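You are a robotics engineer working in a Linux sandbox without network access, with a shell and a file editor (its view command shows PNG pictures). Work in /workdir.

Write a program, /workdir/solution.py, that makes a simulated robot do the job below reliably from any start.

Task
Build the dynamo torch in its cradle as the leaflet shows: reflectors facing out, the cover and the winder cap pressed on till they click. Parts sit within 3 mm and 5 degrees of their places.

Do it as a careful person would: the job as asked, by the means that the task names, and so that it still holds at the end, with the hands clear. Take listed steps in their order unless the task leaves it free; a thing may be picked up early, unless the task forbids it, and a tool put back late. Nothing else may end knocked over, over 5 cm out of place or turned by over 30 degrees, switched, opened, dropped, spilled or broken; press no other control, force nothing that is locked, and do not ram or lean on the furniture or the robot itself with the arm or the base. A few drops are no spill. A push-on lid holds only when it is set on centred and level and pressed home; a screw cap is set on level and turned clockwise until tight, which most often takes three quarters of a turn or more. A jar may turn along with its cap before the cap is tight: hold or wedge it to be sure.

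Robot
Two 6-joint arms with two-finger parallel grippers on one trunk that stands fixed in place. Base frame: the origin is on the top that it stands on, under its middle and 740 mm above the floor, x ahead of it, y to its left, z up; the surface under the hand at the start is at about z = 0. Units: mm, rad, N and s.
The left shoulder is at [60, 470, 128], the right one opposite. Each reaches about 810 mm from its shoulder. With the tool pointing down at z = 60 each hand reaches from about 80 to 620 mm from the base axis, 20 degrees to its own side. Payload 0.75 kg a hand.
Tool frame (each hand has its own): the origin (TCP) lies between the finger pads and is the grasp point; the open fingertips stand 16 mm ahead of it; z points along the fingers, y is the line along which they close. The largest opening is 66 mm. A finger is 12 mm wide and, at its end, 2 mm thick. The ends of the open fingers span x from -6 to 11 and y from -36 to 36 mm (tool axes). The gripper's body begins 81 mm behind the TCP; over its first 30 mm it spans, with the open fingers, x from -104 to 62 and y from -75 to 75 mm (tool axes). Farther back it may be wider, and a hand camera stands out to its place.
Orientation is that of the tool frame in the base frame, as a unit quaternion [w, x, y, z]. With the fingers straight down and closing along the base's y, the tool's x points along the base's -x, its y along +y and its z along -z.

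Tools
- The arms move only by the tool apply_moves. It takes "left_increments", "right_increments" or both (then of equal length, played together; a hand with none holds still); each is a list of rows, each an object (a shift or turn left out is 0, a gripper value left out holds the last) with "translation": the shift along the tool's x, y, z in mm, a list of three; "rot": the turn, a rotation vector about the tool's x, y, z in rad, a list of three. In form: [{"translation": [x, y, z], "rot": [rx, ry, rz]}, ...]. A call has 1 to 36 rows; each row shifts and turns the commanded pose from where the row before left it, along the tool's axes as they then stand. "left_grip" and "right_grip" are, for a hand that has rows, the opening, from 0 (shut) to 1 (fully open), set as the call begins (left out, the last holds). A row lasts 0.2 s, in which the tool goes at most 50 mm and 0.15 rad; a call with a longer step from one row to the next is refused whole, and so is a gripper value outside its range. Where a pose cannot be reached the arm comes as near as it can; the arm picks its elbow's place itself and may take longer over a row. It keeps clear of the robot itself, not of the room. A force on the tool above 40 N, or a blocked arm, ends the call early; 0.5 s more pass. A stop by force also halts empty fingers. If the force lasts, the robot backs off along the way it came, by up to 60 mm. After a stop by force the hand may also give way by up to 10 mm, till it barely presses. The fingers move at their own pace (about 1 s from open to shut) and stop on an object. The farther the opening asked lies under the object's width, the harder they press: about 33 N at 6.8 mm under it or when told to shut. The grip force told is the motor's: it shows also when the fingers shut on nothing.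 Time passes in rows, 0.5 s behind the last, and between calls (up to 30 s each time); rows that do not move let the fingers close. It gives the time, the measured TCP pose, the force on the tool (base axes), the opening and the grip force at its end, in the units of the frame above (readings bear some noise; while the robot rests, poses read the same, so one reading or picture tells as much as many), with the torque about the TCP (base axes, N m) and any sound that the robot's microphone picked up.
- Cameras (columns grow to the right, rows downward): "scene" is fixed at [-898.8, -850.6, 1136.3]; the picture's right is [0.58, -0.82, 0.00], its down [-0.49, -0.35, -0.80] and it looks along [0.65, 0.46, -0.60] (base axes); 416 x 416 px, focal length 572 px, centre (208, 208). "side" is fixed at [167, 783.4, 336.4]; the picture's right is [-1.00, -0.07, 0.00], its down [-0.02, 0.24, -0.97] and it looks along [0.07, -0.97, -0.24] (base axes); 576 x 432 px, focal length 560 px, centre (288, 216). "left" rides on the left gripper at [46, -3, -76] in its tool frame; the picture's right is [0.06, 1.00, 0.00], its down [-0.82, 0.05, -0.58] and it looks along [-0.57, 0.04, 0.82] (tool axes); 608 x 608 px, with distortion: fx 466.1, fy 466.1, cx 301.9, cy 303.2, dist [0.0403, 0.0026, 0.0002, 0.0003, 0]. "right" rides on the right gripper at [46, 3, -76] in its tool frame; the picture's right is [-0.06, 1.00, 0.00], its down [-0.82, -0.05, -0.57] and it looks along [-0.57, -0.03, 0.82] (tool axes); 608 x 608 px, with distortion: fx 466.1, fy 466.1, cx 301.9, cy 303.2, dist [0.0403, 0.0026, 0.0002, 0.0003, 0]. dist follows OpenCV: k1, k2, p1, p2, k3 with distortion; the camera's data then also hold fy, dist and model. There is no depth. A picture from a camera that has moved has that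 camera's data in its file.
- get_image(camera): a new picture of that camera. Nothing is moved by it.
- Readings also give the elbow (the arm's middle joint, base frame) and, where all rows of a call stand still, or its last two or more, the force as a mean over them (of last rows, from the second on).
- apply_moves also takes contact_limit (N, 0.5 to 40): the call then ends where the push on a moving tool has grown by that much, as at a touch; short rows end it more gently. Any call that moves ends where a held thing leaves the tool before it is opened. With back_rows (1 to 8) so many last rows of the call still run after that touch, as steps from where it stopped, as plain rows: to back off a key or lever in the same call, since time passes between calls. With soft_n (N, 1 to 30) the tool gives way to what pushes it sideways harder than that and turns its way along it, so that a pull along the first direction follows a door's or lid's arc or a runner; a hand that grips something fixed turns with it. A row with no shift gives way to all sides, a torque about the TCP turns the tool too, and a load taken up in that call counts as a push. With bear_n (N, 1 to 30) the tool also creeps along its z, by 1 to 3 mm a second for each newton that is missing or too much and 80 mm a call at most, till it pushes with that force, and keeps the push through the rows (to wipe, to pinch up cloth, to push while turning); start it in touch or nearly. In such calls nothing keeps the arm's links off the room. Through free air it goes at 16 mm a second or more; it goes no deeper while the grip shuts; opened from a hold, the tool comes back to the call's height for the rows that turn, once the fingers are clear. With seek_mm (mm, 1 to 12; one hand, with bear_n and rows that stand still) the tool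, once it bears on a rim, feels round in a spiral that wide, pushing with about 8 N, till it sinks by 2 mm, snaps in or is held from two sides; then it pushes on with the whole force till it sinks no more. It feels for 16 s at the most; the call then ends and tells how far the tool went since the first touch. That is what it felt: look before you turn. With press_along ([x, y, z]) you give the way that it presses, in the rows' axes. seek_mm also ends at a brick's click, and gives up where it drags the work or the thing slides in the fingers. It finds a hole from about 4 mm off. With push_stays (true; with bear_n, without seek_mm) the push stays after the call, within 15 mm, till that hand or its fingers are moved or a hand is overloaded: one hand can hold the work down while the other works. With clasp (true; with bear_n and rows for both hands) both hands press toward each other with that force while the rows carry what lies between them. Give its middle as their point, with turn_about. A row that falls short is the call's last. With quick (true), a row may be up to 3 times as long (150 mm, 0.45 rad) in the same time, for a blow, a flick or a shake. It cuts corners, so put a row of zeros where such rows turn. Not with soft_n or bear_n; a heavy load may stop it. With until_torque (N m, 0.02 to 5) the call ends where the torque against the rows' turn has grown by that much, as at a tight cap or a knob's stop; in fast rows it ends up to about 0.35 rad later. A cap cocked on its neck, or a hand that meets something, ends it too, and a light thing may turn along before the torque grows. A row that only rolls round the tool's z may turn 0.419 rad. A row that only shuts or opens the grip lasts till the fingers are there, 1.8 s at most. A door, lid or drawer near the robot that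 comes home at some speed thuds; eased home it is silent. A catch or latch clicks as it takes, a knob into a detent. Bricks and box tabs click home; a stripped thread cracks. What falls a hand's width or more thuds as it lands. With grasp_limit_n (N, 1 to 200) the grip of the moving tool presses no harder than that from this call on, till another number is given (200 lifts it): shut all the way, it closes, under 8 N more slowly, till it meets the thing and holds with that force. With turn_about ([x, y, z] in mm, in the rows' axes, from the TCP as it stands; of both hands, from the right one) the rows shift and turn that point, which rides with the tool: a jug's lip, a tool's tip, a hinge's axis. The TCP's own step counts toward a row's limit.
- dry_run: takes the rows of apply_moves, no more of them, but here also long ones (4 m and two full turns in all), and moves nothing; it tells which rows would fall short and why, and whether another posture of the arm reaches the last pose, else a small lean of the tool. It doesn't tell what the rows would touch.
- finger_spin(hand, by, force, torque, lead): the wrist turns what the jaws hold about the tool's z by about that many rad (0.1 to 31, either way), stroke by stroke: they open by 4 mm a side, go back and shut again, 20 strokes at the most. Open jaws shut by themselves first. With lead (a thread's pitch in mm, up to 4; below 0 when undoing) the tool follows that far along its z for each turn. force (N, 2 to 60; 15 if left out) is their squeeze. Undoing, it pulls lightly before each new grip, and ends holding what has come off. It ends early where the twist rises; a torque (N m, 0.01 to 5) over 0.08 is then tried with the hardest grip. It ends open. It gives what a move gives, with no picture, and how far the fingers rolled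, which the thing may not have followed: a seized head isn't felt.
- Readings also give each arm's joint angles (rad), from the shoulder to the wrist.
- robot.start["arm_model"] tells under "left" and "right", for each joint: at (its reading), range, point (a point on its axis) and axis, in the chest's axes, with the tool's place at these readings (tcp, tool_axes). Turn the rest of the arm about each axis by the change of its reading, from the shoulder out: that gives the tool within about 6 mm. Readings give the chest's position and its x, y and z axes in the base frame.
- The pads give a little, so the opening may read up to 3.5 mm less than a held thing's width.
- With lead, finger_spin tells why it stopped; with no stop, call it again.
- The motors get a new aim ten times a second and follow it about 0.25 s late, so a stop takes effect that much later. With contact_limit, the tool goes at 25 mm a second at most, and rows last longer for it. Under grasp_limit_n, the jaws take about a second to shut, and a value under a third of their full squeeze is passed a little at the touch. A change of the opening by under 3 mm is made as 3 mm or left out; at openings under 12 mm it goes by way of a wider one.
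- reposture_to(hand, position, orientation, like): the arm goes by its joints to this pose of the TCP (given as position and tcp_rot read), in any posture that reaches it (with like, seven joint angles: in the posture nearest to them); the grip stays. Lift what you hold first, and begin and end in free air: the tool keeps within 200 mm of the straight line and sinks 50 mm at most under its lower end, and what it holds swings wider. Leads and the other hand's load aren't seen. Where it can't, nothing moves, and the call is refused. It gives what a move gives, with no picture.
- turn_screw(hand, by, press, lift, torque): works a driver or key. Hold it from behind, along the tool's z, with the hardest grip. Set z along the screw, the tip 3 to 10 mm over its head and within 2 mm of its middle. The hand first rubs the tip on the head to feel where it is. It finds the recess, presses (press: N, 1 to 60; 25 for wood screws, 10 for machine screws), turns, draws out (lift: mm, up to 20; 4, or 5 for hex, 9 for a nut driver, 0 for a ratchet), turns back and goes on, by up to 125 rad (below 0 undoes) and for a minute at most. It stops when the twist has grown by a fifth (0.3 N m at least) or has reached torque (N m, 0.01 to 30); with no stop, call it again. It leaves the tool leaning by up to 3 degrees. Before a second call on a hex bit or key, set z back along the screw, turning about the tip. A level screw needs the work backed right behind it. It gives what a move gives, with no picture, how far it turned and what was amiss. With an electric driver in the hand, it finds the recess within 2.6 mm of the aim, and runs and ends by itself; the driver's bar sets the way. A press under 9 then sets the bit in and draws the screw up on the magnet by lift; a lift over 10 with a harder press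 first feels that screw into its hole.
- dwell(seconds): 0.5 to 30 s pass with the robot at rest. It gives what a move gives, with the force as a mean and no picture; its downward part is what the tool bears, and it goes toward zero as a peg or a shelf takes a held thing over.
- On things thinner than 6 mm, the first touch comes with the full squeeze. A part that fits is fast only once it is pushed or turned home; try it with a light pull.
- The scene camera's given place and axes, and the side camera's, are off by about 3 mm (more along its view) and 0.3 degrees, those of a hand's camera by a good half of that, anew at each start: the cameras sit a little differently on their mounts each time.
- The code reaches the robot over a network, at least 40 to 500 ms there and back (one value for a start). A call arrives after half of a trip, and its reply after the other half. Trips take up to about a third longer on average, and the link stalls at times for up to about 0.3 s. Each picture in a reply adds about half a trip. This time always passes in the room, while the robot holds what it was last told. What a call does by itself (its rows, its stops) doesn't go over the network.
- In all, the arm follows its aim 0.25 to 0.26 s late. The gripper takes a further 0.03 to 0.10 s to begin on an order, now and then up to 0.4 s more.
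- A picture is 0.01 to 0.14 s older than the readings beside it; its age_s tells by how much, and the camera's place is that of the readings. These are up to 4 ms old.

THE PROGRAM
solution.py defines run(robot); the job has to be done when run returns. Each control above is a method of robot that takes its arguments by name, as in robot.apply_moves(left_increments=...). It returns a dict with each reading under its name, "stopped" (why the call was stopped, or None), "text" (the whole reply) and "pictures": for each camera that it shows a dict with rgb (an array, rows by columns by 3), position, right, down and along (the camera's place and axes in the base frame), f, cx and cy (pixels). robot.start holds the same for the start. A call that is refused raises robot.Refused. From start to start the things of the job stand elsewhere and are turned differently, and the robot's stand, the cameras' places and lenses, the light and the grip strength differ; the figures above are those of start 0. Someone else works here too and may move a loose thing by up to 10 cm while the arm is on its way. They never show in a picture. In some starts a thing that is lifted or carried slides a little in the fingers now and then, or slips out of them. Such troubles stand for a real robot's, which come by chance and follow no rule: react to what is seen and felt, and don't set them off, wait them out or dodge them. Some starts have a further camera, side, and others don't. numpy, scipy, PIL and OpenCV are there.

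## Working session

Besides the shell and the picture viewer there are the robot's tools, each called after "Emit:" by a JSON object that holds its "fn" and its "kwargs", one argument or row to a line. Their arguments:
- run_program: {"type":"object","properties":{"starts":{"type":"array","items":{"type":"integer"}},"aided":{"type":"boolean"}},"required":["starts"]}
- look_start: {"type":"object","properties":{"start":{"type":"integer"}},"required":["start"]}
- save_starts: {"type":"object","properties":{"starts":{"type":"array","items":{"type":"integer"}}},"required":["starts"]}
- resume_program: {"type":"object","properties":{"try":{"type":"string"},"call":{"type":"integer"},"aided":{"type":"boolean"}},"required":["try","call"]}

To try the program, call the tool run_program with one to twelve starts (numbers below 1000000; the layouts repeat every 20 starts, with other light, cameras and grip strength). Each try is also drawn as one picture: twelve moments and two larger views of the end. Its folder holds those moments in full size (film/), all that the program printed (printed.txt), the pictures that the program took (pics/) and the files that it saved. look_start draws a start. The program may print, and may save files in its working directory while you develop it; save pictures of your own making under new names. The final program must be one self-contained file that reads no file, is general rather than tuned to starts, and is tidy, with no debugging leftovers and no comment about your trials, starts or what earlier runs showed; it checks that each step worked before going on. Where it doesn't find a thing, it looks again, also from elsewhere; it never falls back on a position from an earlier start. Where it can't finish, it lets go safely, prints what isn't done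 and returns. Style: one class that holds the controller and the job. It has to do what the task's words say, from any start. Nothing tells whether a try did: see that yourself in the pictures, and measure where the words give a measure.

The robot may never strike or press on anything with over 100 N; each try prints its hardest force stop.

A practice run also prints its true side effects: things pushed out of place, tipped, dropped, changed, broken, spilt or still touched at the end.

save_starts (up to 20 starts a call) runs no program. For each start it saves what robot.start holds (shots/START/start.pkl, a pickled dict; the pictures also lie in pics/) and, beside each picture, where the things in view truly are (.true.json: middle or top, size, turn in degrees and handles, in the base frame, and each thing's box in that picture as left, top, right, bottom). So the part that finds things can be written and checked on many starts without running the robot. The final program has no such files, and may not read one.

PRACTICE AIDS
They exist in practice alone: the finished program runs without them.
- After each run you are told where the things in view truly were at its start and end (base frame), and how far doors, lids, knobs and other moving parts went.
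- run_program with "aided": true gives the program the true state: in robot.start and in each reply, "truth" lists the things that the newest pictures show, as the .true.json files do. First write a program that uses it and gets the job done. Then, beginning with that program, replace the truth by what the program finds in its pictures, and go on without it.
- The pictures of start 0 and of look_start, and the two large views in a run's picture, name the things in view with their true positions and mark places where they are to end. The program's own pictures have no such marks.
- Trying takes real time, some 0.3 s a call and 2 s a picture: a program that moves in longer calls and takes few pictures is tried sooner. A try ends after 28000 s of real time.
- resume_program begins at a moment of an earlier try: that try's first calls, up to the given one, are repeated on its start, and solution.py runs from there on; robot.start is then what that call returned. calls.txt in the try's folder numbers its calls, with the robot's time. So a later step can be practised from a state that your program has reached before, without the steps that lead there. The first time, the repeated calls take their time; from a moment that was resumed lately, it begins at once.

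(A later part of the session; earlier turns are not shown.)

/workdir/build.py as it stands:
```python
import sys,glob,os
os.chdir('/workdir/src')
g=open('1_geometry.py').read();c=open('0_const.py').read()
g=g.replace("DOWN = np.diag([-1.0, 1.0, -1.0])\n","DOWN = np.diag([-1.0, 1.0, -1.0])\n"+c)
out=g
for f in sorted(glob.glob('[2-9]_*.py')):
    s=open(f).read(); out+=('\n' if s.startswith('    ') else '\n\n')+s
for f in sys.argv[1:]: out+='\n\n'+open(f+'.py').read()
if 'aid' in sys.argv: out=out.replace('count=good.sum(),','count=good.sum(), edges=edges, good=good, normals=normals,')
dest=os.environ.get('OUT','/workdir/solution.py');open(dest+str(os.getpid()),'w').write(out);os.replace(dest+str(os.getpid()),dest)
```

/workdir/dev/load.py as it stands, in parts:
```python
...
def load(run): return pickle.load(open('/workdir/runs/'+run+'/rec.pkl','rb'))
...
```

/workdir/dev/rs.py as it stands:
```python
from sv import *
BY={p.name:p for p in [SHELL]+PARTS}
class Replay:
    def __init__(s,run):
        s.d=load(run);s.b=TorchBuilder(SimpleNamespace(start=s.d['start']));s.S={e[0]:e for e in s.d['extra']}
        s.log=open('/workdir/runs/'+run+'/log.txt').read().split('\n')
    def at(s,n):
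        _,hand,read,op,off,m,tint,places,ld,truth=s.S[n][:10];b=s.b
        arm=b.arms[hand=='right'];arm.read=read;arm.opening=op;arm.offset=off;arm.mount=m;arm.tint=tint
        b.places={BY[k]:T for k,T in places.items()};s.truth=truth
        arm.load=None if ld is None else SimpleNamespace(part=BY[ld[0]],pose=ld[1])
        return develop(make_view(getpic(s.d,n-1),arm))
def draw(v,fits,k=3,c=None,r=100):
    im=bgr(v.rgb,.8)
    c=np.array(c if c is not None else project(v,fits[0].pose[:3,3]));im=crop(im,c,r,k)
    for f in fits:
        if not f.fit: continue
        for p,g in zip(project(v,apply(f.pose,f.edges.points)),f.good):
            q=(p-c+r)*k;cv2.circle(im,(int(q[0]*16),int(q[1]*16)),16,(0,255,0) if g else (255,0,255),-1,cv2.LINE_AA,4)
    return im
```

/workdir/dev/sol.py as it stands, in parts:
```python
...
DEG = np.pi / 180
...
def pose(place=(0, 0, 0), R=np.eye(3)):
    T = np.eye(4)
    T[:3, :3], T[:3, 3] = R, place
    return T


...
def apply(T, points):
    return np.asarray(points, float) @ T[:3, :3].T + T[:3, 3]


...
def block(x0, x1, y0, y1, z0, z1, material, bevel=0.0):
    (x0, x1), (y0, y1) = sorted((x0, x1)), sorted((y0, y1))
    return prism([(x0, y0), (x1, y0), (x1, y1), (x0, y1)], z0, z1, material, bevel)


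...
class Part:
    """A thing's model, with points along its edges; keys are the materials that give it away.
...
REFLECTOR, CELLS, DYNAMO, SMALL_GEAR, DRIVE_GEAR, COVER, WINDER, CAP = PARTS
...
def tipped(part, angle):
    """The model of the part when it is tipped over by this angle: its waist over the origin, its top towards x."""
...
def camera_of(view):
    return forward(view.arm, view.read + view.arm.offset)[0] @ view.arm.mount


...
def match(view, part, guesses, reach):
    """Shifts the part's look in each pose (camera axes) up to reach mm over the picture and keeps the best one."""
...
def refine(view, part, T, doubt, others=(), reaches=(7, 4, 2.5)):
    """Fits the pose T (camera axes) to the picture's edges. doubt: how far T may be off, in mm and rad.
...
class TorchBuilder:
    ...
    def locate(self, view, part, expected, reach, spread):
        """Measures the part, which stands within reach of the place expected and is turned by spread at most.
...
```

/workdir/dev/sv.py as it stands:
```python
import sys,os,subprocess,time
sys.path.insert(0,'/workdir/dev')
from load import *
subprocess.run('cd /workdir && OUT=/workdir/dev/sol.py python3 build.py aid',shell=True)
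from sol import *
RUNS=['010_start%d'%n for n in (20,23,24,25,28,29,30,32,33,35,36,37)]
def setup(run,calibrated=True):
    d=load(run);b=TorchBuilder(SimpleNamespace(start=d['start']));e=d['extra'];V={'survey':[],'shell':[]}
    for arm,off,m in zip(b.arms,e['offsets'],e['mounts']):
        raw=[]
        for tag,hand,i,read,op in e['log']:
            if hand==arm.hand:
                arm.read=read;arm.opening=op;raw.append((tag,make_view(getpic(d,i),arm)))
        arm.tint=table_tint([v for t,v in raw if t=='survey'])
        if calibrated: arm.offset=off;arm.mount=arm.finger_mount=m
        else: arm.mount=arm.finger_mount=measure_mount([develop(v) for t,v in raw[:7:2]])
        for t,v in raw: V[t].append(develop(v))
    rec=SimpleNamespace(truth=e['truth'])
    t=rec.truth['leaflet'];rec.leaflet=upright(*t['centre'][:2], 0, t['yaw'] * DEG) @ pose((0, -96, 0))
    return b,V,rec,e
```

View /workdir/pics/t.png

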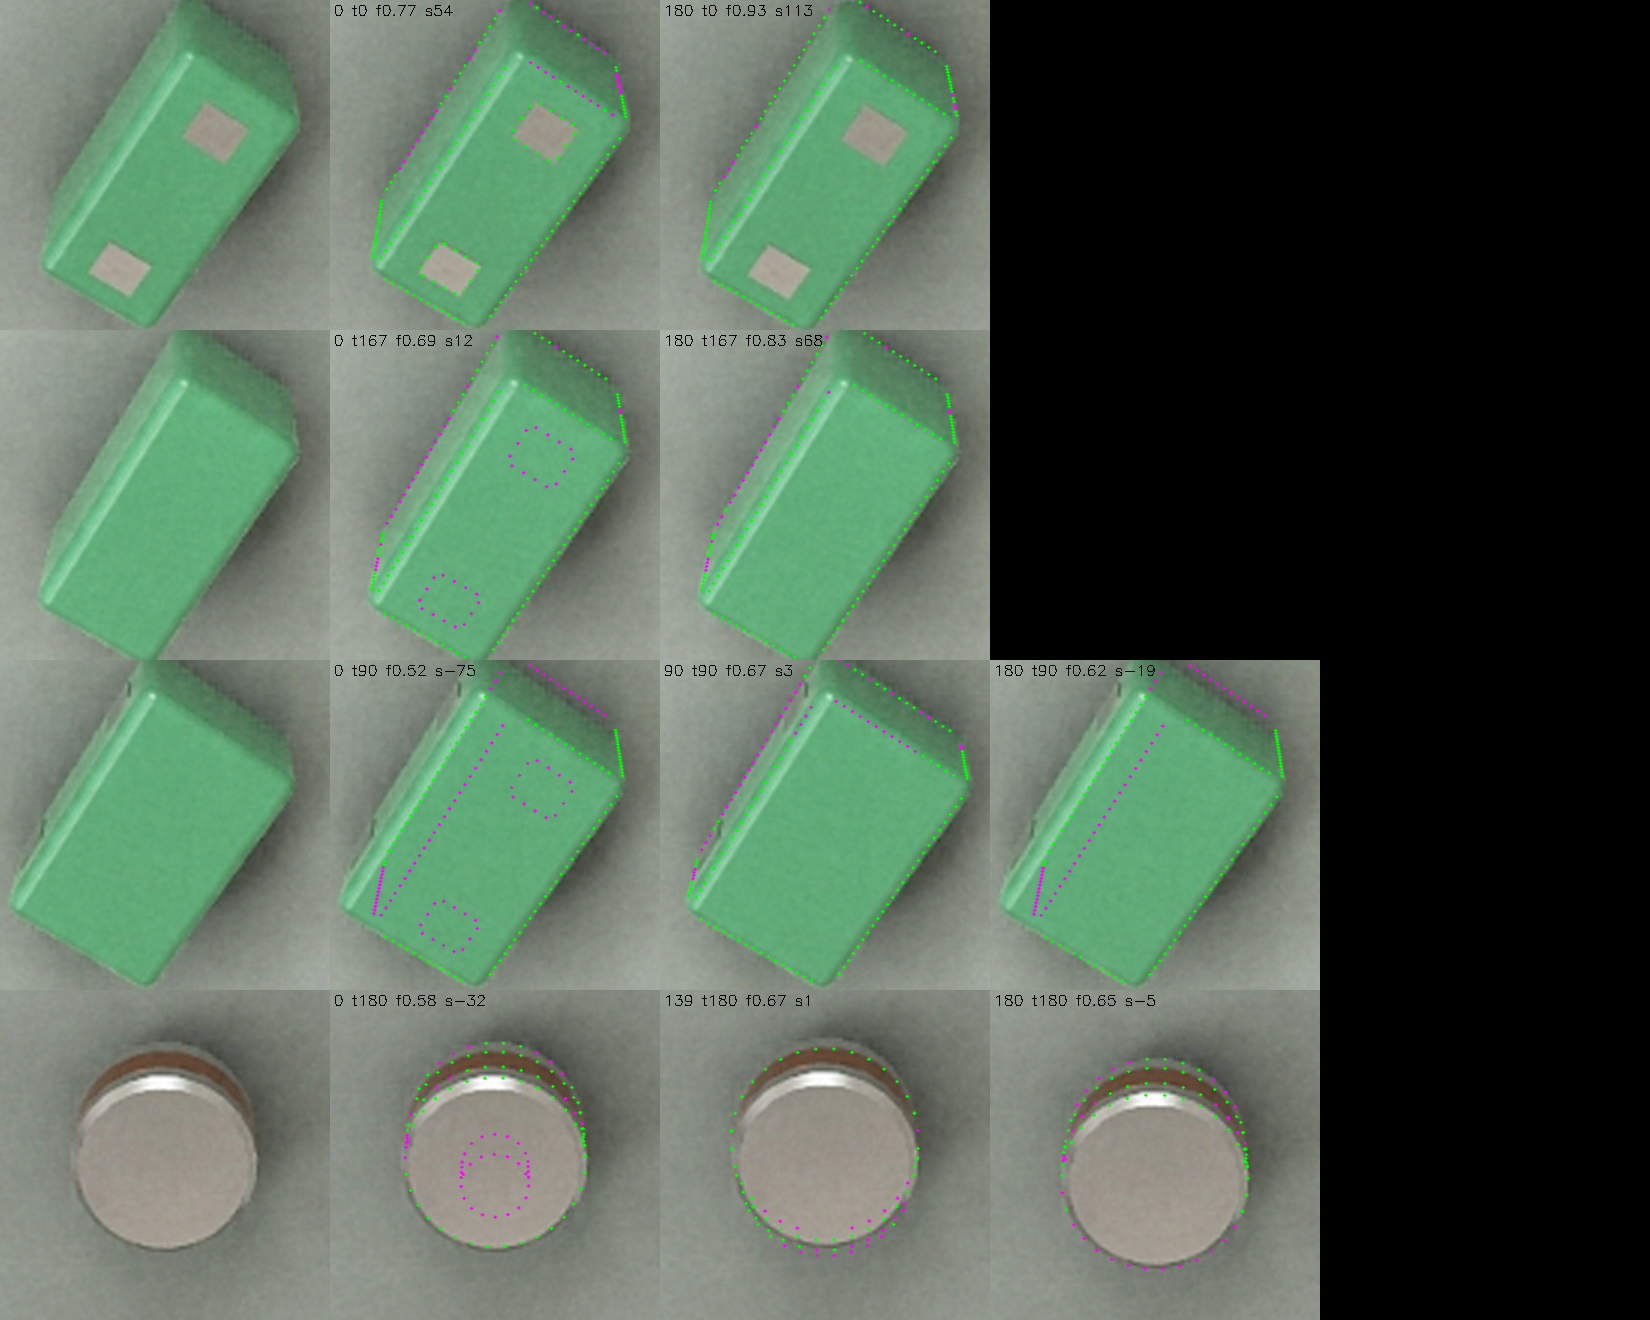

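```bash
cd /workdir/dev; cat > t16.py <<'E'
from rs import *
import sys,re,glob,pickle
TRUE={'cover':'torch cover','winder':'torch winder'}
out=[]
for run in sorted(os.path.basename(r) for g in sys.argv[2:] for r in glob.glob('/workdir/runs/'+g)):
    R=Replay(run);b=R.b;seen=set()
    for l in R.log:
        m=re.match(r'\s*(\d+) locate (.*?) (True|False)',l)
        if not m or 'tip' in l: continue
        n=int(m[1]);p=BY[m[2]]
        if n in seen or not p.falls or 'gear' in p.name: continue
        seen.add(n);v=R.at(n);mid=apply(b.places[p],p.middle)
        if np.linalg.norm(camera_of(v)[:3,3]-mid)<160: continue
        t=R.truth.get(TRUE.get(p.name,p.name),{}).get('tilt',0);row=[]
        for f in (0,)+p.falls:
            mo=tipped(p,f*DEG) if f else p
            fit=b.locate(v,mo,pose(mid-mo.middle),25,np.pi)
            if fit is None: continue
            q=match(v,mo,[fit.pose],0)
            row.append((f,fit.fit,fit.surplus,q.suits,q.score))
        out.append((run,n,p.name,t,row))
pickle.dump(out,open(sys.argv[1],'wb'))
E
cat > t17.py <<'E'
import pickle,sys,numpy as np
D=[e for f in sys.argv[1:] for e in pickle.load(open(f,'rb'))]
for name in sorted({e[2] for e in D}):
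    print(name); d=[]
    for run,n,nm,t,row in D:
        if nm!=name: continue
        if t and t>20: print('  ',run[:12],n,'t%d'%t,' | '.join('%d f%.2f s%d u%.2f c%.2f'%r for r in row))
        elif row and row[0][0]==0: d+=[(r[0],*(np.array(r[1:])-row[0][1:])) for r in row[1:]]
        elif row: print('  NO UPRIGHT',run,n,t,row)
    d=np.array(d).reshape(-1,5)
    for a in np.unique(d[:,0]): x=d[d[:,0]==a,1:];print('   upright cases, model',a,len(x),'mean',x.mean(0).round(2),'max',x.max(0).round(2))
E
(python3 t16.py A.pkl '028_*' '026_*' &  python3 t16.py B.pkl '027_*' '025_*'; wait); python3 t17.py A.pkl B.pkl
```

```text
cell pack
   026_start724 131 t90 
   026_start724 140 t90 90 f0.84 s78 u0.95 c0.85
   026_start724 195 t90 90 f0.79 s57 u0.94 c0.84
   026_start724 250 t90 0 f0.53 s-69 u0.71 c0.58 | 90 f0.76 s39 u0.93 c0.83 | 180 f0.64 s-10 u0.93 c0.80
   026_start724 259 t90 90 f0.83 s74 u0.95 c0.85 | 180 f0.49 s-79 u0.95 c0.84
   026_start724 314 t90 90 f0.78 s54 u0.94 c0.84
   026_start724 369 t90 90 f0.73 s30 u0.94 c0.83 | 180 f0.63 s-16 u0.93 c0.80
   026_start724 378 t90 90 f0.84 s76 u0.95 c0.85
   026_start724 433 t90 90 f0.79 s60 u0.94 c0.84
   026_start724 488 t90 90 f0.80 s60 u0.93 c0.83 | 180 f0.62 s-19 u0.93 c0.81
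   026_start724 497 t90 90 f0.86 s86 u0.94 c0.84
   026_start724 552 t90 90 f0.79 s59 u0.94 c0.84
   026_start724 607 t90 0 f0.53 s-72 u0.72 c0.58 | 90 f0.80 s57 u0.94 c0.84 | 180 f0.63 s-16 u0.94 c0.81
   026_start724 616 t90 90 f0.83 s74 u0.95 c0.85
   026_start724 671 t90 90 f0.82 s70 u0.94 c0.84
   026_start724 726 t90 0 f0.53 s-72 u0.71 c0.58 | 90 f0.67 s3 u0.94 c0.84 | 180 f0.63 s-16 u0.93 c0.80
   026_start724 735 t90 90 f0.84 s78 u0.95 c0.85
   026_start724 790 t90 90 f0.78 s54 u0.94 c0.84
   026_start724 845 t90 0 f0.51 s-78 u0.72 c0.58 | 90 f0.86 s84 u0.94 c0.84 | 180 f0.62 s-22 u0.94 c0.81
   026_start724 854 t90 90 f0.84 s78 u0.95 c0.85
   026_start724 909 t90 90 f0.82 s69 u0.94 c0.84
   026_start724 964 t90 90 f0.76 s42 u0.94 c0.84
   026_start724 973 t90 90 f0.85 s82 u0.95 c0.85 | 180 f0.47 s-85 u0.95 c0.84
   026_start724 1028 t90 90 f0.80 s62 u0.94 c0.84
   026_start724 1083 t90 90 f0.79 s54 u0.93 c0.83
   026_start724 1092 t90 90 f0.84 s78 u0.95 c0.85
   026_start724 1147 t90 90 f0.84 s77 u0.94 c0.84
   026_start968 177 t180 
   026_start968 186 t180 0 f0.76 s48 u0.73 c0.63 | 90 f0.52 s-63 u0.85 c0.75 | 180 f0.91 s104 u0.95 c0.84
   028_start0 185 t90 90 f0.70 s15 u0.94 c0.84 | 180 f0.46 s-88 u0.94 c0.83
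   028_start0 212 t167 0 f0.63 s-18 u0.72 c0.62 | 180 f0.76 s38 u0.94 c0.84
   028_start0 237 t90 90 f0.72 s24 u0.95 c0.84
   028_start0 290 t90 0 f0.52 s-75 u0.72 c0.59 | 90 f0.67 s3 u0.94 c0.84 | 180 f0.62 s-19 u0.95 c0.82
   028_start0 315 t167 0 f0.69 s12 u0.71 c0.61 | 180 f0.83 s68 u0.94 c0.84
   028_start5 160 t90 0 f0.51 s-78 u0.72 c0.59 | 90 f0.75 s36 u0.94 c0.83
   028_start5 186 t180 0 f0.77 s54 u0.71 c0.61 | 180 f0.93 s113 u0.93 c0.83
   028_start5 214 t90 90 f0.78 s51 u0.95 c0.84 | 180 f0.56 s-46 u0.94 c0.80
   028_start5 269 t90 90 f0.62 s-21 u0.95 c0.84
   028_start5 296 t171 0 f0.76 s48 u0.70 c0.60 | 180 f0.91 s104 u0.92 c0.82
   upright cases, model 90.0 5 mean [-2.900e-01 -1.246e+02 -8.000e-02 -8.000e-02] max [-2.0e-01 -7.8e+01 -4.0e-02 -4.0e-02]
   upright cases, model 180.0 30 mean [ 0.03 -3.6   0.04  0.04] max [ 0.16 59.    0.22  0.22]
dynamo
   028_start0 367 t90 90 f0.79 s40 u0.82 c0.71
   028_start0 392 t180 0 f0.58 s-32 u0.63 c0.53 | 139 f0.67 s1 u0.71 c0.61 | 180 f0.65 s-5 u0.83 c0.73
   028_start0 398 t180 0 f0.62 s-15 u0.63 c0.52 | 139 f0.64 s-6 u0.72 c0.62 | 180 f0.66 s-2 u0.82 c0.72
   028_start0 423 t90 90 f0.75 s23 u0.78 c0.68
   028_start5 351 t90 90 f0.81 s38 u0.82 c0.71
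   upright cases, model 139.0 26 mean [ -0.29 -81.77  -0.21  -0.21] max [  0.12 -12.    -0.17  -0.17]
   upright cases, model 180.0 28 mean [ -0.23 -69.82  -0.13  -0.13] max [ -0.17 -51.    -0.1   -0.1 ]
reflector block
   026_start314 100 t90 90 f0.64 s-20 u0.77 c0.66 | -90 f0.96 s177 u0.97 c0.86
   026_start314 109 t90 90 f0.66 s-4 u0.71 c0.61 | -90 f1.00 s191 u0.97 c0.87
   026_start314 164 t90 90 f0.63 s-28 u0.68 c0.58 | -90 f0.94 s125 u0.93 c0.83
   026_start314 219 t90 90 f0.68 s15 u0.68 c0.57 | -90 f0.98 s203 u0.98 c0.86
   026_start314 228 t90 90 f0.65 s-9 u0.70 c0.60 | -90 f0.99 s185 u0.97 c0.87 | 180 f0.53 s-66 u0.95 c0.85
   026_start314 283 t90 90 f0.62 s-37 u0.67 c0.57 | -90 f0.95 s131 u0.93 c0.83 | 180 f0.62 s-19 u0.94 c0.79
   026_start314 338 t90 90 f0.68 s12 u0.68 c0.58 | -90 f0.98 s203 u0.98 c0.87
   026_start314 347 t90 90 f0.67 s3 u0.71 c0.61 | -90 f1.00 s195 u0.98 c0.88 | 180 f0.54 s-62 u0.95 c0.85
   026_start314 402 t90 90 f0.64 s-22 u0.68 c0.58 | -90 f0.99 s146 u0.93 c0.83
   026_start314 457 t90 90 f0.67 s2 u0.69 c0.59 | -90 f0.97 s193 u0.98 c0.86
   026_start314 466 t90 90 f0.66 s-4 u0.70 c0.60 | -90 f1.00 s190 u0.98 c0.88 | 180 f0.52 s-70 u0.95 c0.85
   026_start314 521 t90 90 f0.62 s-37 u0.67 c0.57 | -90 f0.94 s125 u0.94 c0.84 | 180 f0.61 s-24 u0.94 c0.79
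   026_start314 576 t90 90 f0.69 s18 u0.68 c0.57 | -90 f0.99 s206 u0.98 c0.86
   026_start314 585 t90 90 f0.66 s-4 u0.70 c0.60 | -90 f1.00 s190 u0.98 c0.88 | 180 f0.55 s-58 u0.95 c0.85
   026_start314 640 t90 90 f0.61 s-38 u0.69 c0.59 | -90 f0.96 s137 u0.93 c0.83 | 180 f0.62 s-21 u0.96 c0.81
   026_start314 695 t90 90 f0.68 s8 u0.69 c0.58 | -90 f0.98 s200 u0.98 c0.87 | 180 f0.45 s-116 u0.98 c0.85
   026_start314 704 t90 90 f0.66 s-4 u0.70 c0.60 | -90 f1.00 s191 u0.98 c0.88 | 180 f0.51 s-78 u0.95 c0.85
   026_start314 759 t90 90 f0.62 s-37 u0.68 c0.58 | -90 f0.96 s135 u0.93 c0.83
   026_start314 814 t90 90 f0.68 s12 u0.68 c0.58 | -90 f0.98 s200 u0.98 c0.86
   026_start314 823 t90 90 f0.65 s-12 u0.70 c0.60 | -90 f0.99 s184 u0.97 c0.87 | 180 f0.50 s-84 u0.97 c0.85
   026_start314 878 t90 90 f0.62 s-37 u0.69 c0.59 | -90 f0.94 s119 u0.98 c0.88 | 180 f0.58 s-36 u0.94 c0.79
   026_start314 933 t90 90 f0.67 s6 u0.68 c0.57 | -90 f0.97 s197 u0.97 c0.86
   026_start314 942 t90 90 f0.67 s5 u0.71 c0.61 | -90 f1.00 s195 u0.98 c0.88
   026_start314 997 t90 90 f0.62 s-33 u0.67 c0.57 | -90 f0.94 s129 u0.93 c0.83 | 180 f0.56 s-45 u0.94 c0.79
   026_start314 1052 t90 90 f0.68 s14 u0.69 c0.58 | -90 f0.99 s209 u0.98 c0.87
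   026_start314 1061 t90 90 f0.66 s-2 u0.70 c0.60 | -90 f1.00 s192 u0.97 c0.87
   026_start314 1116 t90 90 f0.62 s-33 u0.68 c0.58 | -90 f0.95 s129 u0.93 c0.83 | 180 f0.61 s-24 u0.96 c0.81
   026_start556 101 t90 90 f0.54 s-110 u0.81 c0.69 | -90 f0.77 s65 u0.87 c0.76
   026_start556 110 t90 90 f0.67 s6 u0.68 c0.58 | -90 f0.98 s199 u0.98 c0.88 | 180 f0.56 s-59 u0.98 c0.86
   026_start556 165 t90 90 f0.67 s1 u0.68 c0.58 | -90 f1.00 s194 u0.97 c0.87
   026_start556 220 t90 90 f0.53 s-101 u0.71 c0.60 | -90 f0.84 s83 u0.92 c0.81
   026_start556 229 t90 90 f0.68 s9 u0.68 c0.57 | -90 f0.98 s199 u0.99 c0.89 | 180 f0.55 s-62 u0.99 c0.86
   026_start556 284 t90 90 f0.67 s0 u0.69 c0.59 | -90 f1.00 s193 u0.96 c0.86
   026_start556 339 t90 90 f0.51 s-108 u0.68 c0.56 | -90 f0.79 s53 u0.98 c0.87
   026_start556 348 t90 90 f0.68 s8 u0.69 c0.59 | -90 f0.98 s199 u0.98 c0.88 | 180 f0.54 s-68 u0.99 c0.86
   026_start556 403 t90 90 f0.67 s5 u0.69 c0.59 | -90 f1.00 s195 u0.97 c0.87
   026_start556 458 t90 90 f0.51 s-109 u0.68 c0.57 | -90 f0.79 s53 u0.99 c0.87
   026_start556 467 t90 90 f0.68 s9 u0.67 c0.57 | -90 f0.99 s205 u0.99 c0.89
   026_start556 522 t90 90 f0.68 s7 u0.69 c0.59 | -90 f1.00 s197 u0.97 c0.87 | 180 f0.53 s-67 u0.94 c0.84
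   026_start556 577 t90 90 f0.53 s-100 u0.72 c0.61 | -90 f0.84 s83 u0.93 c0.81
   026_start556 586 t90 90 f0.68 s9 u0.68 c0.58 | -90 f0.98 s199 u0.99 c0.89
   026_start556 641 t90 90 f0.67 s3 u0.68 c0.58 | -90 f1.00 s196 u0.97 c0.87
   026_start556 696 t90 90 f0.52 s-104 u0.72 c0.61 | -90 f0.85 s88 u0.92 c0.81
   026_start556 705 t90 90 f0.68 s8 u0.69 c0.59 | -90 f0.98 s199 u0.99 c0.89 | 180 f0.56 s-56 u0.99 c0.86
   026_start556 760 t90 90 f0.67 s4 u0.68 c0.58 | -90 f1.00 s197 u0.97 c0.87
   026_start556 815 t90 90 f0.53 s-101 u0.72 c0.61 | -90 f0.84 s83 u0.92 c0.81
   026_start556 824 t90 90 f0.68 s8 u0.69 c0.59 | -90 f0.98 s199 u0.98 c0.88 | 180 f0.54 s-71 u0.99 c0.86
   026_start556 879 t90 90 f0.67 s3 u0.68 c0.58 | -90 f1.00 s193 u0.97 c0.87 | 180 f0.50 s-82 u0.97 c0.85
   026_start556 934 t90 90 f0.52 s-107 u0.68 c0.57 | -90 f0.85 s87 u0.92 c0.81
   026_start556 943 t90 90 f0.68 s9 u0.68 c0.58 | -90 f0.98 s199 u0.99 c0.89 | 180 f0.55 s-62 u0.99 c0.86
   026_start556 998 t90 90 f0.67 s6 u0.69 c0.59 | -90 f1.00 s196 u0.97 c0.87
   026_start556 1053 t90 90 f0.52 s-102 u0.68 c0.57 | -90 f0.80 s56 u0.98 c0.87
   026_start556 1062 t90 90 f0.68 s11 u0.69 c0.59 | -90 f0.98 s199 u0.98 c0.88 | 180 f0.55 s-62 u0.98 c0.86
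   026_start556 1117 t90 90 f0.67 s0 u0.69 c0.59 | -90 f1.00 s197 u0.97 c0.87 | 180 f0.47 s-97 u0.97 c0.85
  NO UPRIGHT 026_start882173 135 0 [(-90, np.float64(0.4855072463768116), np.int64(-75), np.float32(0.73505056), np.float32(0.6246364)), (180, np.float64(0.48695652173913045), np.int64(-62), np.float32(0.8000204), np.float32(0.6901107))]
   028_start0 109 t90 90 f0.64 s-19 u0.75 c0.64 | -90 f0.99 s153 u0.98 c0.88
   028_start5 107 t90 90 f0.85 s155 u0.90 c0.79 | -90 f0.73 s34 u0.53 c0.42
   upright cases, model -90.0 30 mean [-3.4000e-01 -2.2557e+02 -1.0000e-01 -9.0000e-02] max [-1.6e-01 -9.9e+01  4.0e-02  4.0e-02]
   upright cases, model 90.0 4 mean [-4.30e-01 -3.61e+02 -1.80e-01 -1.80e-01] max [-4.00e-01 -3.39e+02 -8.00e-02 -6.00e-02]
   upright cases, model 180.0 39 mean [-1.0000e-01 -1.0233e+02 -4.0000e-02 -4.0000e-02] max [  0.05 -22.     0.07   0.08]
winder
   028_start0 533 t90 -90 f0.64 s-15 u0.95 c0.82
   028_start0 536 t90 -90 f0.75 s65 u0.93 c0.83
winder cap
   026_start883 401 t85 
   026_start883 410 t85 90 f0.78 s19 u0.98 c0.88
   026_start883 416 t85 0 f0.55 s-22 u0.92 c0.82 | 90 f0.91 s40 u0.97 c0.87 | 180 f0.53 s-29 u0.94 c0.83
   026_start883 422 t85 0 f0.56 s-19 u0.92 c0.82 | 90 f0.85 s31 u0.97 c0.87 | 180 f0.47 s-41 u0.94 c0.83
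   026_start883 428 t85 0 f0.53 s-25 u0.92 c0.82 | 90 f0.82 s25 u0.97 c0.87
   026_start883 434 t85 0 f0.58 s-16 u0.92 c0.82 | 90 f0.89 s37 u0.97 c0.87 | 180 f0.49 s-38 u0.94 c0.83
   026_start883 440 t85 0 f0.52 s-28 u0.92 c0.82 | 90 f0.89 s37 u0.97 c0.87 | 180 f0.49 s-38 u0.94 c0.83
   026_start883 446 t85 0 f0.60 s-13 u0.93 c0.82 | 90 f0.82 s25 u0.97 c0.87 | 180 f0.49 s-38 u0.94 c0.83
   026_start883 452 t85 0 f0.56 s-19 u0.92 c0.82 | 90 f0.85 s31 u0.97 c0.87 | 180 f0.53 s-29 u0.94 c0.83
   026_start883 458 t85 0 f0.55 s-22 u0.92 c0.82 | 90 f0.84 s28 u0.97 c0.87 | 180 f0.50 s-35 u0.94 c0.83
   028_start0 597 t85 90 f0.58 s-12 u0.97 c0.86
   028_start5 492 t88 90 f0.94 s39 u0.97 c0.87
   upright cases, model 90.0 12 mean [-4.700e-01 -8.475e+01 -3.000e-02 -4.000e-02] max [-3.2e-01 -5.2e+01 -2.0e-02 -2.0e-02]
   upright cases, model 180.0 28 mean [-1.900e-01 -2.704e+01  1.000e-02  1.000e-02] max [-9.0e-02 -1.2e+01  1.0e-02  1.0e-02]
```

```bash
cd /workdir/dev; cat > t18.py <<'E'
from rs import *
import sys,re,glob,pickle,copy
V=[]
for run in sorted(os.path.basename(r) for g in ['028_*','027_*','025_*'] for r in glob.glob('/workdir/runs/'+g)):
    R=Replay(run);b=R.b;seen=set()
    for l in R.log:
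        m=re.match(r'\s*(\d+) locate cell pack (True|False).* t(\d+) ',l) or re.match(r'\s*(\d+) locate cell pack True.*s -?\d+\s*$',l)
        if not m: continue
        n=int(m[1]);t=int(m[3]) if m.lastindex==3 else 0
        if n in seen or t not in (0,90): continue
        seen.add(n);v=R.at(n);p=CELLS;mid=apply(b.places[p],p.middle)
        mo=tipped(p,90*DEG) if t else p
        f=b.locate(v,mo,pose(mid-mo.middle),25,np.pi)
        if f: V.append((v,t,f.pose,np.linalg.norm(f.pose[:3,3])>160))
print(len(V))
def model(x):
    w,l,h,bv,tw,t0,t1,top=x
    s=[block(-w,w,-l,l,0,h,'green',bv)]+[block(-tw,tw,k*t0,k*t1,top-0.1,top,'steel') for k in (-1,1)]
    return Part('cell pack',s,'green',period=np.pi,waist=CELLS.waist)
def ev(x,full=False):
    p=model(x);q=tipped(p,90*DEG)
    f=np.array([refine(v,q if t else p,T,(4,4,1.2,.012,.012,.1),(),(4,2.5)).fit for v,t,T,far in V[::1 if full else 2]])
    if full:
        for tt in (0,90):
            for fa in (0,1): s=f[[t==tt and far==fa for v,t,T,far in V]];print('  ',tt,fa,len(s),s.mean().round(3),s.min().round(2))
    return f.mean()
x=np.array([8.4,16.85,22,2.2,3.1,7.9,13.05,22.1]);ev(x,True)
x[2]=21.3;best=ev(x)
for step in (.3,.15):
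    for i in range(7):
        for s in (1,-1):
            while True:
                y=x.copy();y[i]+=s*step;e=ev(y)
                if e<=best+.001:break
                x,best=y,e
    print(x,best)
ev(x,True)
E
time python3 t18.py
```

```text
33
   0 0 10 0.941 0.8
   0 1 5 0.872 0.85
   90 0 12 0.867 0.7
   90 1 6 0.693 0.62
[ 8.4  17.15 21.3   2.2   3.1   7.9  13.05 22.1 ] 0.8578307560642734
[ 8.4  17.15 21.3   2.2   3.1   7.9  13.2  22.1 ] 0.8597989031301263
   0 0 10 0.951 0.86
   0 1 5 0.948 0.87
   90 0 12 0.784 0.69
   90 1 6 0.877 0.82
real	0m20.574s
user	0m19.002s
sys	0m0.757s
```

```bash
cd /workdir/dev; sed -i "s/or re.match(r'.*',l)$/or re.match(r'\\\\s*(\\\\d+) locate cell pack True',l)/; s/top-0.1,top,'steel'/h if SOLID else top-.1,top,'steel'/; s/^x=np.array(\[8.4.*/SOLID=0;x=np.array([8.4,16.85,22,2.2,3.1,7.9,13.05,22.1]);ev(x,True);SOLID=int(sys.argv[1]);x[7]=22/; s/'025_\*'\]/'025_*','024_*']/" t18.py; (python3 t18.py 0 > /tmp/a & python3 t18.py 1 > /tmp/b; wait); cat /tmp/a /tmp/b
```

```text
120
   0 0 68 0.845 0.69
   0 1 34 0.81 0.63
   90 0 12 0.867 0.7
   90 1 6 0.693 0.62
[ 8.7  17.15 21.3   2.5   3.1   7.9  13.35 22.  ] 0.8623184638767593
[ 8.7  17.15 21.3   2.5   3.1   7.9  13.35 22.  ] 0.8623184638767593
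   0 0 68 0.86 0.66
   0 1 34 0.856 0.75
   90 0 12 0.8 0.69
   90 1 6 0.879 0.82
120
   0 0 68 0.845 0.69
   0 1 34 0.81 0.63
   90 0 12 0.867 0.7
   90 1 6 0.693 0.62
[ 8.7  16.85 21.3   2.2   3.1   7.9  13.05 22.  ] 0.8531388584961468
[ 8.55 16.85 21.45  2.2   2.95  7.75 13.05 22.  ] 0.871608884591724
   0 0 68 0.885 0.67
   0 1 34 0.847 0.71
   90 0 12 0.792 0.7
   90 1 6 0.813 0.76
```

```bash
cd /workdir; sed -i "s/edges=edges, good=good, normals=normals,/edges=edges, good=good, normals=normals, strength=strength,/" build.py; cd dev
python3 - <<'E'
s=open('t16.py').read()
s=s.replace("row.append((f,fit.fit,fit.surplus,q.suits,q.score))","row.append((f,fit.good,fit.strength,fit.edges.tinted,q.suits))")
s=s.replace("        seen.add(n);","        if len(seen)>45 or (run.startswith('026') and n>420): continue\n        seen.add(n);")
open('t16.py','w').write(s)
E
cat > t17.py <<'E'
import pickle,sys,numpy as np
D=[e for f in sys.argv[1:] for e in pickle.load(open(f,'rb'))]
F={'now':lambda g,s,t,u:g.sum()-2*(~g).sum(),
 'shown':lambda g,s,t,u:(s>0).sum()-2*(s==0).sum(),
 'good-2miss':lambda g,s,t,u:g.sum()-2*(s==0).sum(),
 'good-3miss':lambda g,s,t,u:g.sum()-3*(s==0).sum(),
 'good-miss':lambda g,s,t,u:g.sum()-(s==0).sum(),
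 'good-2weak':lambda g,s,t,u:(g&(s>6)).sum()-2*(s<6).sum(),
 'good-weak':lambda g,s,t,u:(g&(s>6)).sum()-(s<6).sum(),
 'good-weak8':lambda g,s,t,u:(g&(s>8)).sum()-(s<8).sum(),
 'tinted':lambda g,s,t,u:(g&t).sum()-2*((s==0)&t).sum(),
}
for k,f in F.items():
    o=[]
    for name in sorted({e[2] for e in D}):
        m={}
        for run,n,nm,t,row in D:
            if nm!=name or len(row)<2: continue
            t=round(t/90)*90;sc=[(abs(r[0])==t,f(*r[1:])) for r in row]
            a=[s for ok,s in sc if ok];b=[s for ok,s in sc if not ok]
            if a and b: m.setdefault(t,[]).append(max(a)-max(b))
        o.append(name[:4]+' '+' '.join('%d:%d/%d'%(t,min(x),np.median(x)) for t,x in sorted(m.items())))
    print('%-11s'%k,' | '.join(o))
E
(python3 t16.py A.pkl '028_*' '026_*' '024_*' &  python3 t16.py B.pkl '027_*' '025_*' '023_*'; wait); python3 t17.py A.pkl B.pkl
```

```text
Traceback (most recent call last):
  File "/workdir/dev/t16.py", line 6, in <module>
    R=Replay(run);b=R.b;seen=set()
  File "/workdir/dev/rs.py", line 5, in __init__
    s.d=load(run);s.b=TorchBuilder(SimpleNamespace(start=s.d['start']));s.S={e[0]:e for e in s.d['extra']}
        ~~~~^^^^^
  File "/workdir/dev/load.py", line 5, in load
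    def load(run): return pickle.load(open('/workdir/runs/'+run+'/rec.pkl','rb'))
                                      ~~~~^^^^^^^^^^^^^^^^^^^^^^^^^^^^^^^^^^^^^^
FileNotFoundError: [Errno 2] No such file or directory: '/workdir/runs/023_start345691/rec.pkl'
Traceback (most recent call last):
  File "/workdir/dev/t17.py", line 19, in <module>
    t=round(t/90)*90;sc=[(abs(r[0])==t,f(*r[1:])) for r in row]
                                       ~^^^^^^^^
  File "/workdir/dev/t17.py", line 3, in <lambda>
    F={'now':lambda g,s,t,u:g.sum()-2*(~g).sum(),
                                       ^^
TypeError: ufunc 'invert' not supported for the input types, and the inputs could not be safely coerced to any supported types according to the casting rule ''safe''
```

```bash
cd /workdir/dev; df -h /workdir | tail -1; python3 t16.py B.pkl '027_*' '025_*'; python3 t17.py A.pkl B.pkl
```

```text
/dev/vda        252G  8.6G   73G  11% /
now         cell 0:-59/15 90:22/97 180:56/56 | dyna 0:12/68 180:-6/-1 | refl 0:22/84 90:150/257 | wind  | wind 0:12/29 90:62/62
shown       cell 0:-62/28 90:121/139 180:56/56 | dyna 0:4/28 180:27/30 | refl 0:34/130 90:132/204 | wind  | wind 0:15/30 90:8/8
good-2miss  cell 0:-60/24 90:88/125 180:56/56 | dyna 0:22/38 180:16/20 | refl 0:38/113 90:138/223 | wind  | wind 0:14/27 90:26/26
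good-3miss  cell 0:-90/23 90:127/169 180:84/84 | dyna 0:17/38 180:19/25 | refl 0:36/115 90:178/279 | wind  | wind 0:23/42 90:31/31
good-miss   cell 0:-30/25 90:49/80 180:28/28 | dyna 0:27/41 180:13/13 | refl 0:38/113 90:98/166 | wind  | wind 0:-2/12 90:21/21
good-2weak  cell 0:-56/24 90:50/70 180:55/56 | dyna 0:20/36 180:12/16 | refl 0:37/106 90:149/236 | wind  | wind 0:14/31 90:36/36
good-weak   cell 0:-28/25 90:26/46 180:27/28 | dyna 0:25/38 180:11/12 | refl 0:37/109 90:105/175 | wind  | wind 0:-2/15 90:27/27
good-weak8  cell 0:-28/25 90:14/31 180:23/28 | dyna 0:19/37 180:9/10 | refl 0:27/103 90:116/178 | wind  | wind 0:-2/15 90:27/27
tinted      cell 0:-60/28 90:24/55 180:56/56 | dyna 0:23/41 180:-4/0 | refl 0:-12/8 90:0/11 | wind  | wind 0:-17/-1 90:15/15
```

```bash
cd /workdir/dev; python3 - <<'E'
import pickle,numpy as np
D=[e for f in ('A.pkl','B.pkl') for e in pickle.load(open(f,'rb'))]
f=lambda g,s,t,u:g.sum()-3*(s==0).sum()
for run,n,nm,t,row in D:
    if nm=='cell pack' and t<20 and len(row)>1:
        m=f(*row[0][1:])-max(f(*r[1:]) for r in row[1:])
        if m<12: print(run,n,t,m,[(r[0],int(r[1].sum()),len(r[1]),int((r[2]==0).sum()),round(float(r[4]),2)) for r in row])
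E
```

```text
024_start61785 114 0 -2 [(0, 114, 140, 7, 0.84), (180, 95, 103, 0, 0.85)]
024_start789075 161 0 9 [(0, 138, 171, 0, 0.84), (180, 129, 143, 0, 0.85)]
026_start489254 126 0 2 [(0, 133, 159, 0, 0.84), (90, 72, 131, 57, 0.8), (180, 131, 131, 0, 0.86)]
026_start724985 113 0 3 [(0, 112, 136, 5, 0.85), (90, 50, 110, 57, 0.73), (180, 94, 98, 0, 0.86)]
026_start968130 171 0 -90 [(0, 118, 171, 42, 0.73), (180, 118, 143, 12, 0.95)]
028_start0 265 0 -1 [(0, 132, 171, 0, 0.84), (180, 133, 143, 0, 0.85)]
028_start5 135 0 9 [(0, 118, 137, 3, 0.84), (180, 100, 104, 0, 0.85)]
025_start376943 114 0 -10 [(0, 130, 181, 16, 0.83), (180, 116, 147, 8, 0.85)]
025_start834824 142 0 9 [(0, 123, 187, 18, 0.84), (90, 72, 158, 53, 0.79), (180, 102, 157, 14, 0.84)]
027_start814655 144 0 9 [(0, 140, 171, 0, 0.83), (180, 131, 143, 0, 0.86)]
```

```bash
cd /workdir/dev; python3 - <<'E'
s=open('t17.py').read()
s=s.replace("'tinted':","'mix2':lambda g,s,t,u:(s>0).sum()-2*(s==0).sum()+g.sum()/2,'mix3':lambda g,s,t,u:(s>0).sum()-2*(s==0).sum()+g.sum()/3,'mix4':lambda g,s,t,u:(s>0).sum()-3*(s==0).sum()+g.sum(),'tinted':")
s=s.replace("if nm!=name or","if run=='026_start968130' and n==171 or nm!=name or")
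open('t17.py','w').write(s)
E
python3 t17.py A.pkl B.pkl | grep -E "^(mix|shown|good-2miss)"; cat ed.py; grep -n "dropped" ../src/5_motion.py; sed -n 1,75p ../src/5_motion.py
```

```text
shown       cell 0:10/28 90:121/139 180:56/56 | dyna 0:4/28 180:27/30 | refl 0:34/130 90:132/204 | wind  | wind 0:15/30 90:8/8
good-2miss  cell 0:-2/24 90:88/125 180:56/56 | dyna 0:22/38 180:16/20 | refl 0:38/113 90:138/223 | wind  | wind 0:14/27 90:26/26
mix2        cell 0:17/40 90:126/154 180:56/56 | dyna 0:20/46 180:32/35 | refl 0:56/187 90:161/258 | wind  | wind 0:6/28 90:16/16
mix3        cell 0:14/36 90:124/148 180:56/56 | dyna 0:14/39 180:30/33 | refl 0:49/168 90:151/240 | wind  | wind 0:9/29 90:13/13
mix4        cell 0:16/53 90:170/217 180:84/84 | dyna 0:31/66 180:40/45 | refl 0:76/244 90:230/369 | wind  | wind 0:13/42 90:29/29
def sub(f,a,b,n=1):
    f='/workdir/src/'+f;s=open(f).read(); assert s.count(a)>=1,(f,a)
    if n: assert s.count(a)==n,(f,a,s.count(a))
    open(f,'w').write(s.replace(a,b))
16:        self.dropped = set()
63:            self.dropped.add(arm.load.part)
class Trouble(Exception):
    """A step that did not work out."""


class TorchBuilder:
    """Holds the controller of both arms, what they know of the table, and the job."""

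    def __init__(self, robot):
        self.robot = robot
        self.reply = robot.start
        self.arms = [make_arm(robot.start, hand) for hand in ('left', 'right')]
        self.leaflet = None
        self.clutter = None
        self.places = {}
        self.fitted = []
        self.dropped = set()
        self.clicked = False
        self.take_readings(robot.start)

    # ------------------------------------------------------------ moving

    def take_readings(self, reply):
        self.reply = reply
        self.clicked |= any(sound in str(reply.get('heard')) for sound in ('snap', 'click'))
        for arm in self.arms:
            angles = np.array(reply[arm.hand + '_joint angles'])[arm.real]
            T, points, axes = forward(arm, angles)
            rounding = np.array(reply[arm.hand + '_position']) - T[:3, 3]
            arm.read = angles + np.linalg.lstsq(np.cross(axes, T[:3, 3] - points).T, rounding, rcond=0.1)[0]
            arm.opening = reply[arm.hand + '_opening']
        return reply

    def joints(self, arm):
        return arm.read + arm.offset

    def tool(self, arm):
        """Where the tool truly is."""
        return forward(arm, self.joints(arm))[0]

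    def other(self, arm):
        return self.arms[arm is self.arms[0]]

    def anchor(self, arm):
        """Rows are relative and their sum drifts: give the robot the present aim anew, as an absolute pose."""
        arm.trim = np.zeros(6)
        aim = arm.read + lead(arm, arm.read, 0, 0)
        T = forward(arm, aim)[0]
        x, y, z, w = Rotation.from_matrix(T[:3, :3]).as_quat().tolist()
        try:
            self.take_readings(self.robot.reposture_to(
                hand=arm.hand, position=T[:3, 3].tolist(), orientation=[w, x, y, z],
                like=self.reply[arm.hand + '_joint angles']))
        except self.robot.Refused:
            aim = aim if arm.aim is None else arm.aim
        arm.aim = aim

    def send(self, arm, rows, opening=None):
        """Plays the rows. It is trouble if they are stopped or the load is lost."""
        grip = {} if opening is None else {arm.hand + '_grip': float(np.clip(opening / FULL_OPENING, 0, 1))}
        stopped = self.take_readings(self.robot.apply_moves(**{arm.hand + '_increments': rows}, **grip))['stopped']
        if arm.load is not None and arm.opening < 0.5 * arm.load.hold.width:
            stopped = 'the %s is not in the fingers' % arm.load.part.name
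            self.dropped.add(arm.load.part)
            self.let_go(arm)
        if stopped:
            arm.aim = arm.read + lead(arm, arm.read, 0, 0)
            raise Trouble('the %s arm was stopped: %s' % (arm.hand, stopped))

    def grip(self, arm, opening):
        self.send(arm, [{}], opening)

    def follow(self, arm, path, opening=None, push=None):
        """Plays postures, one a row, leading each joint by its sag and friction.

        push: the force straight down, in N, where the tool may be in touch."""
```

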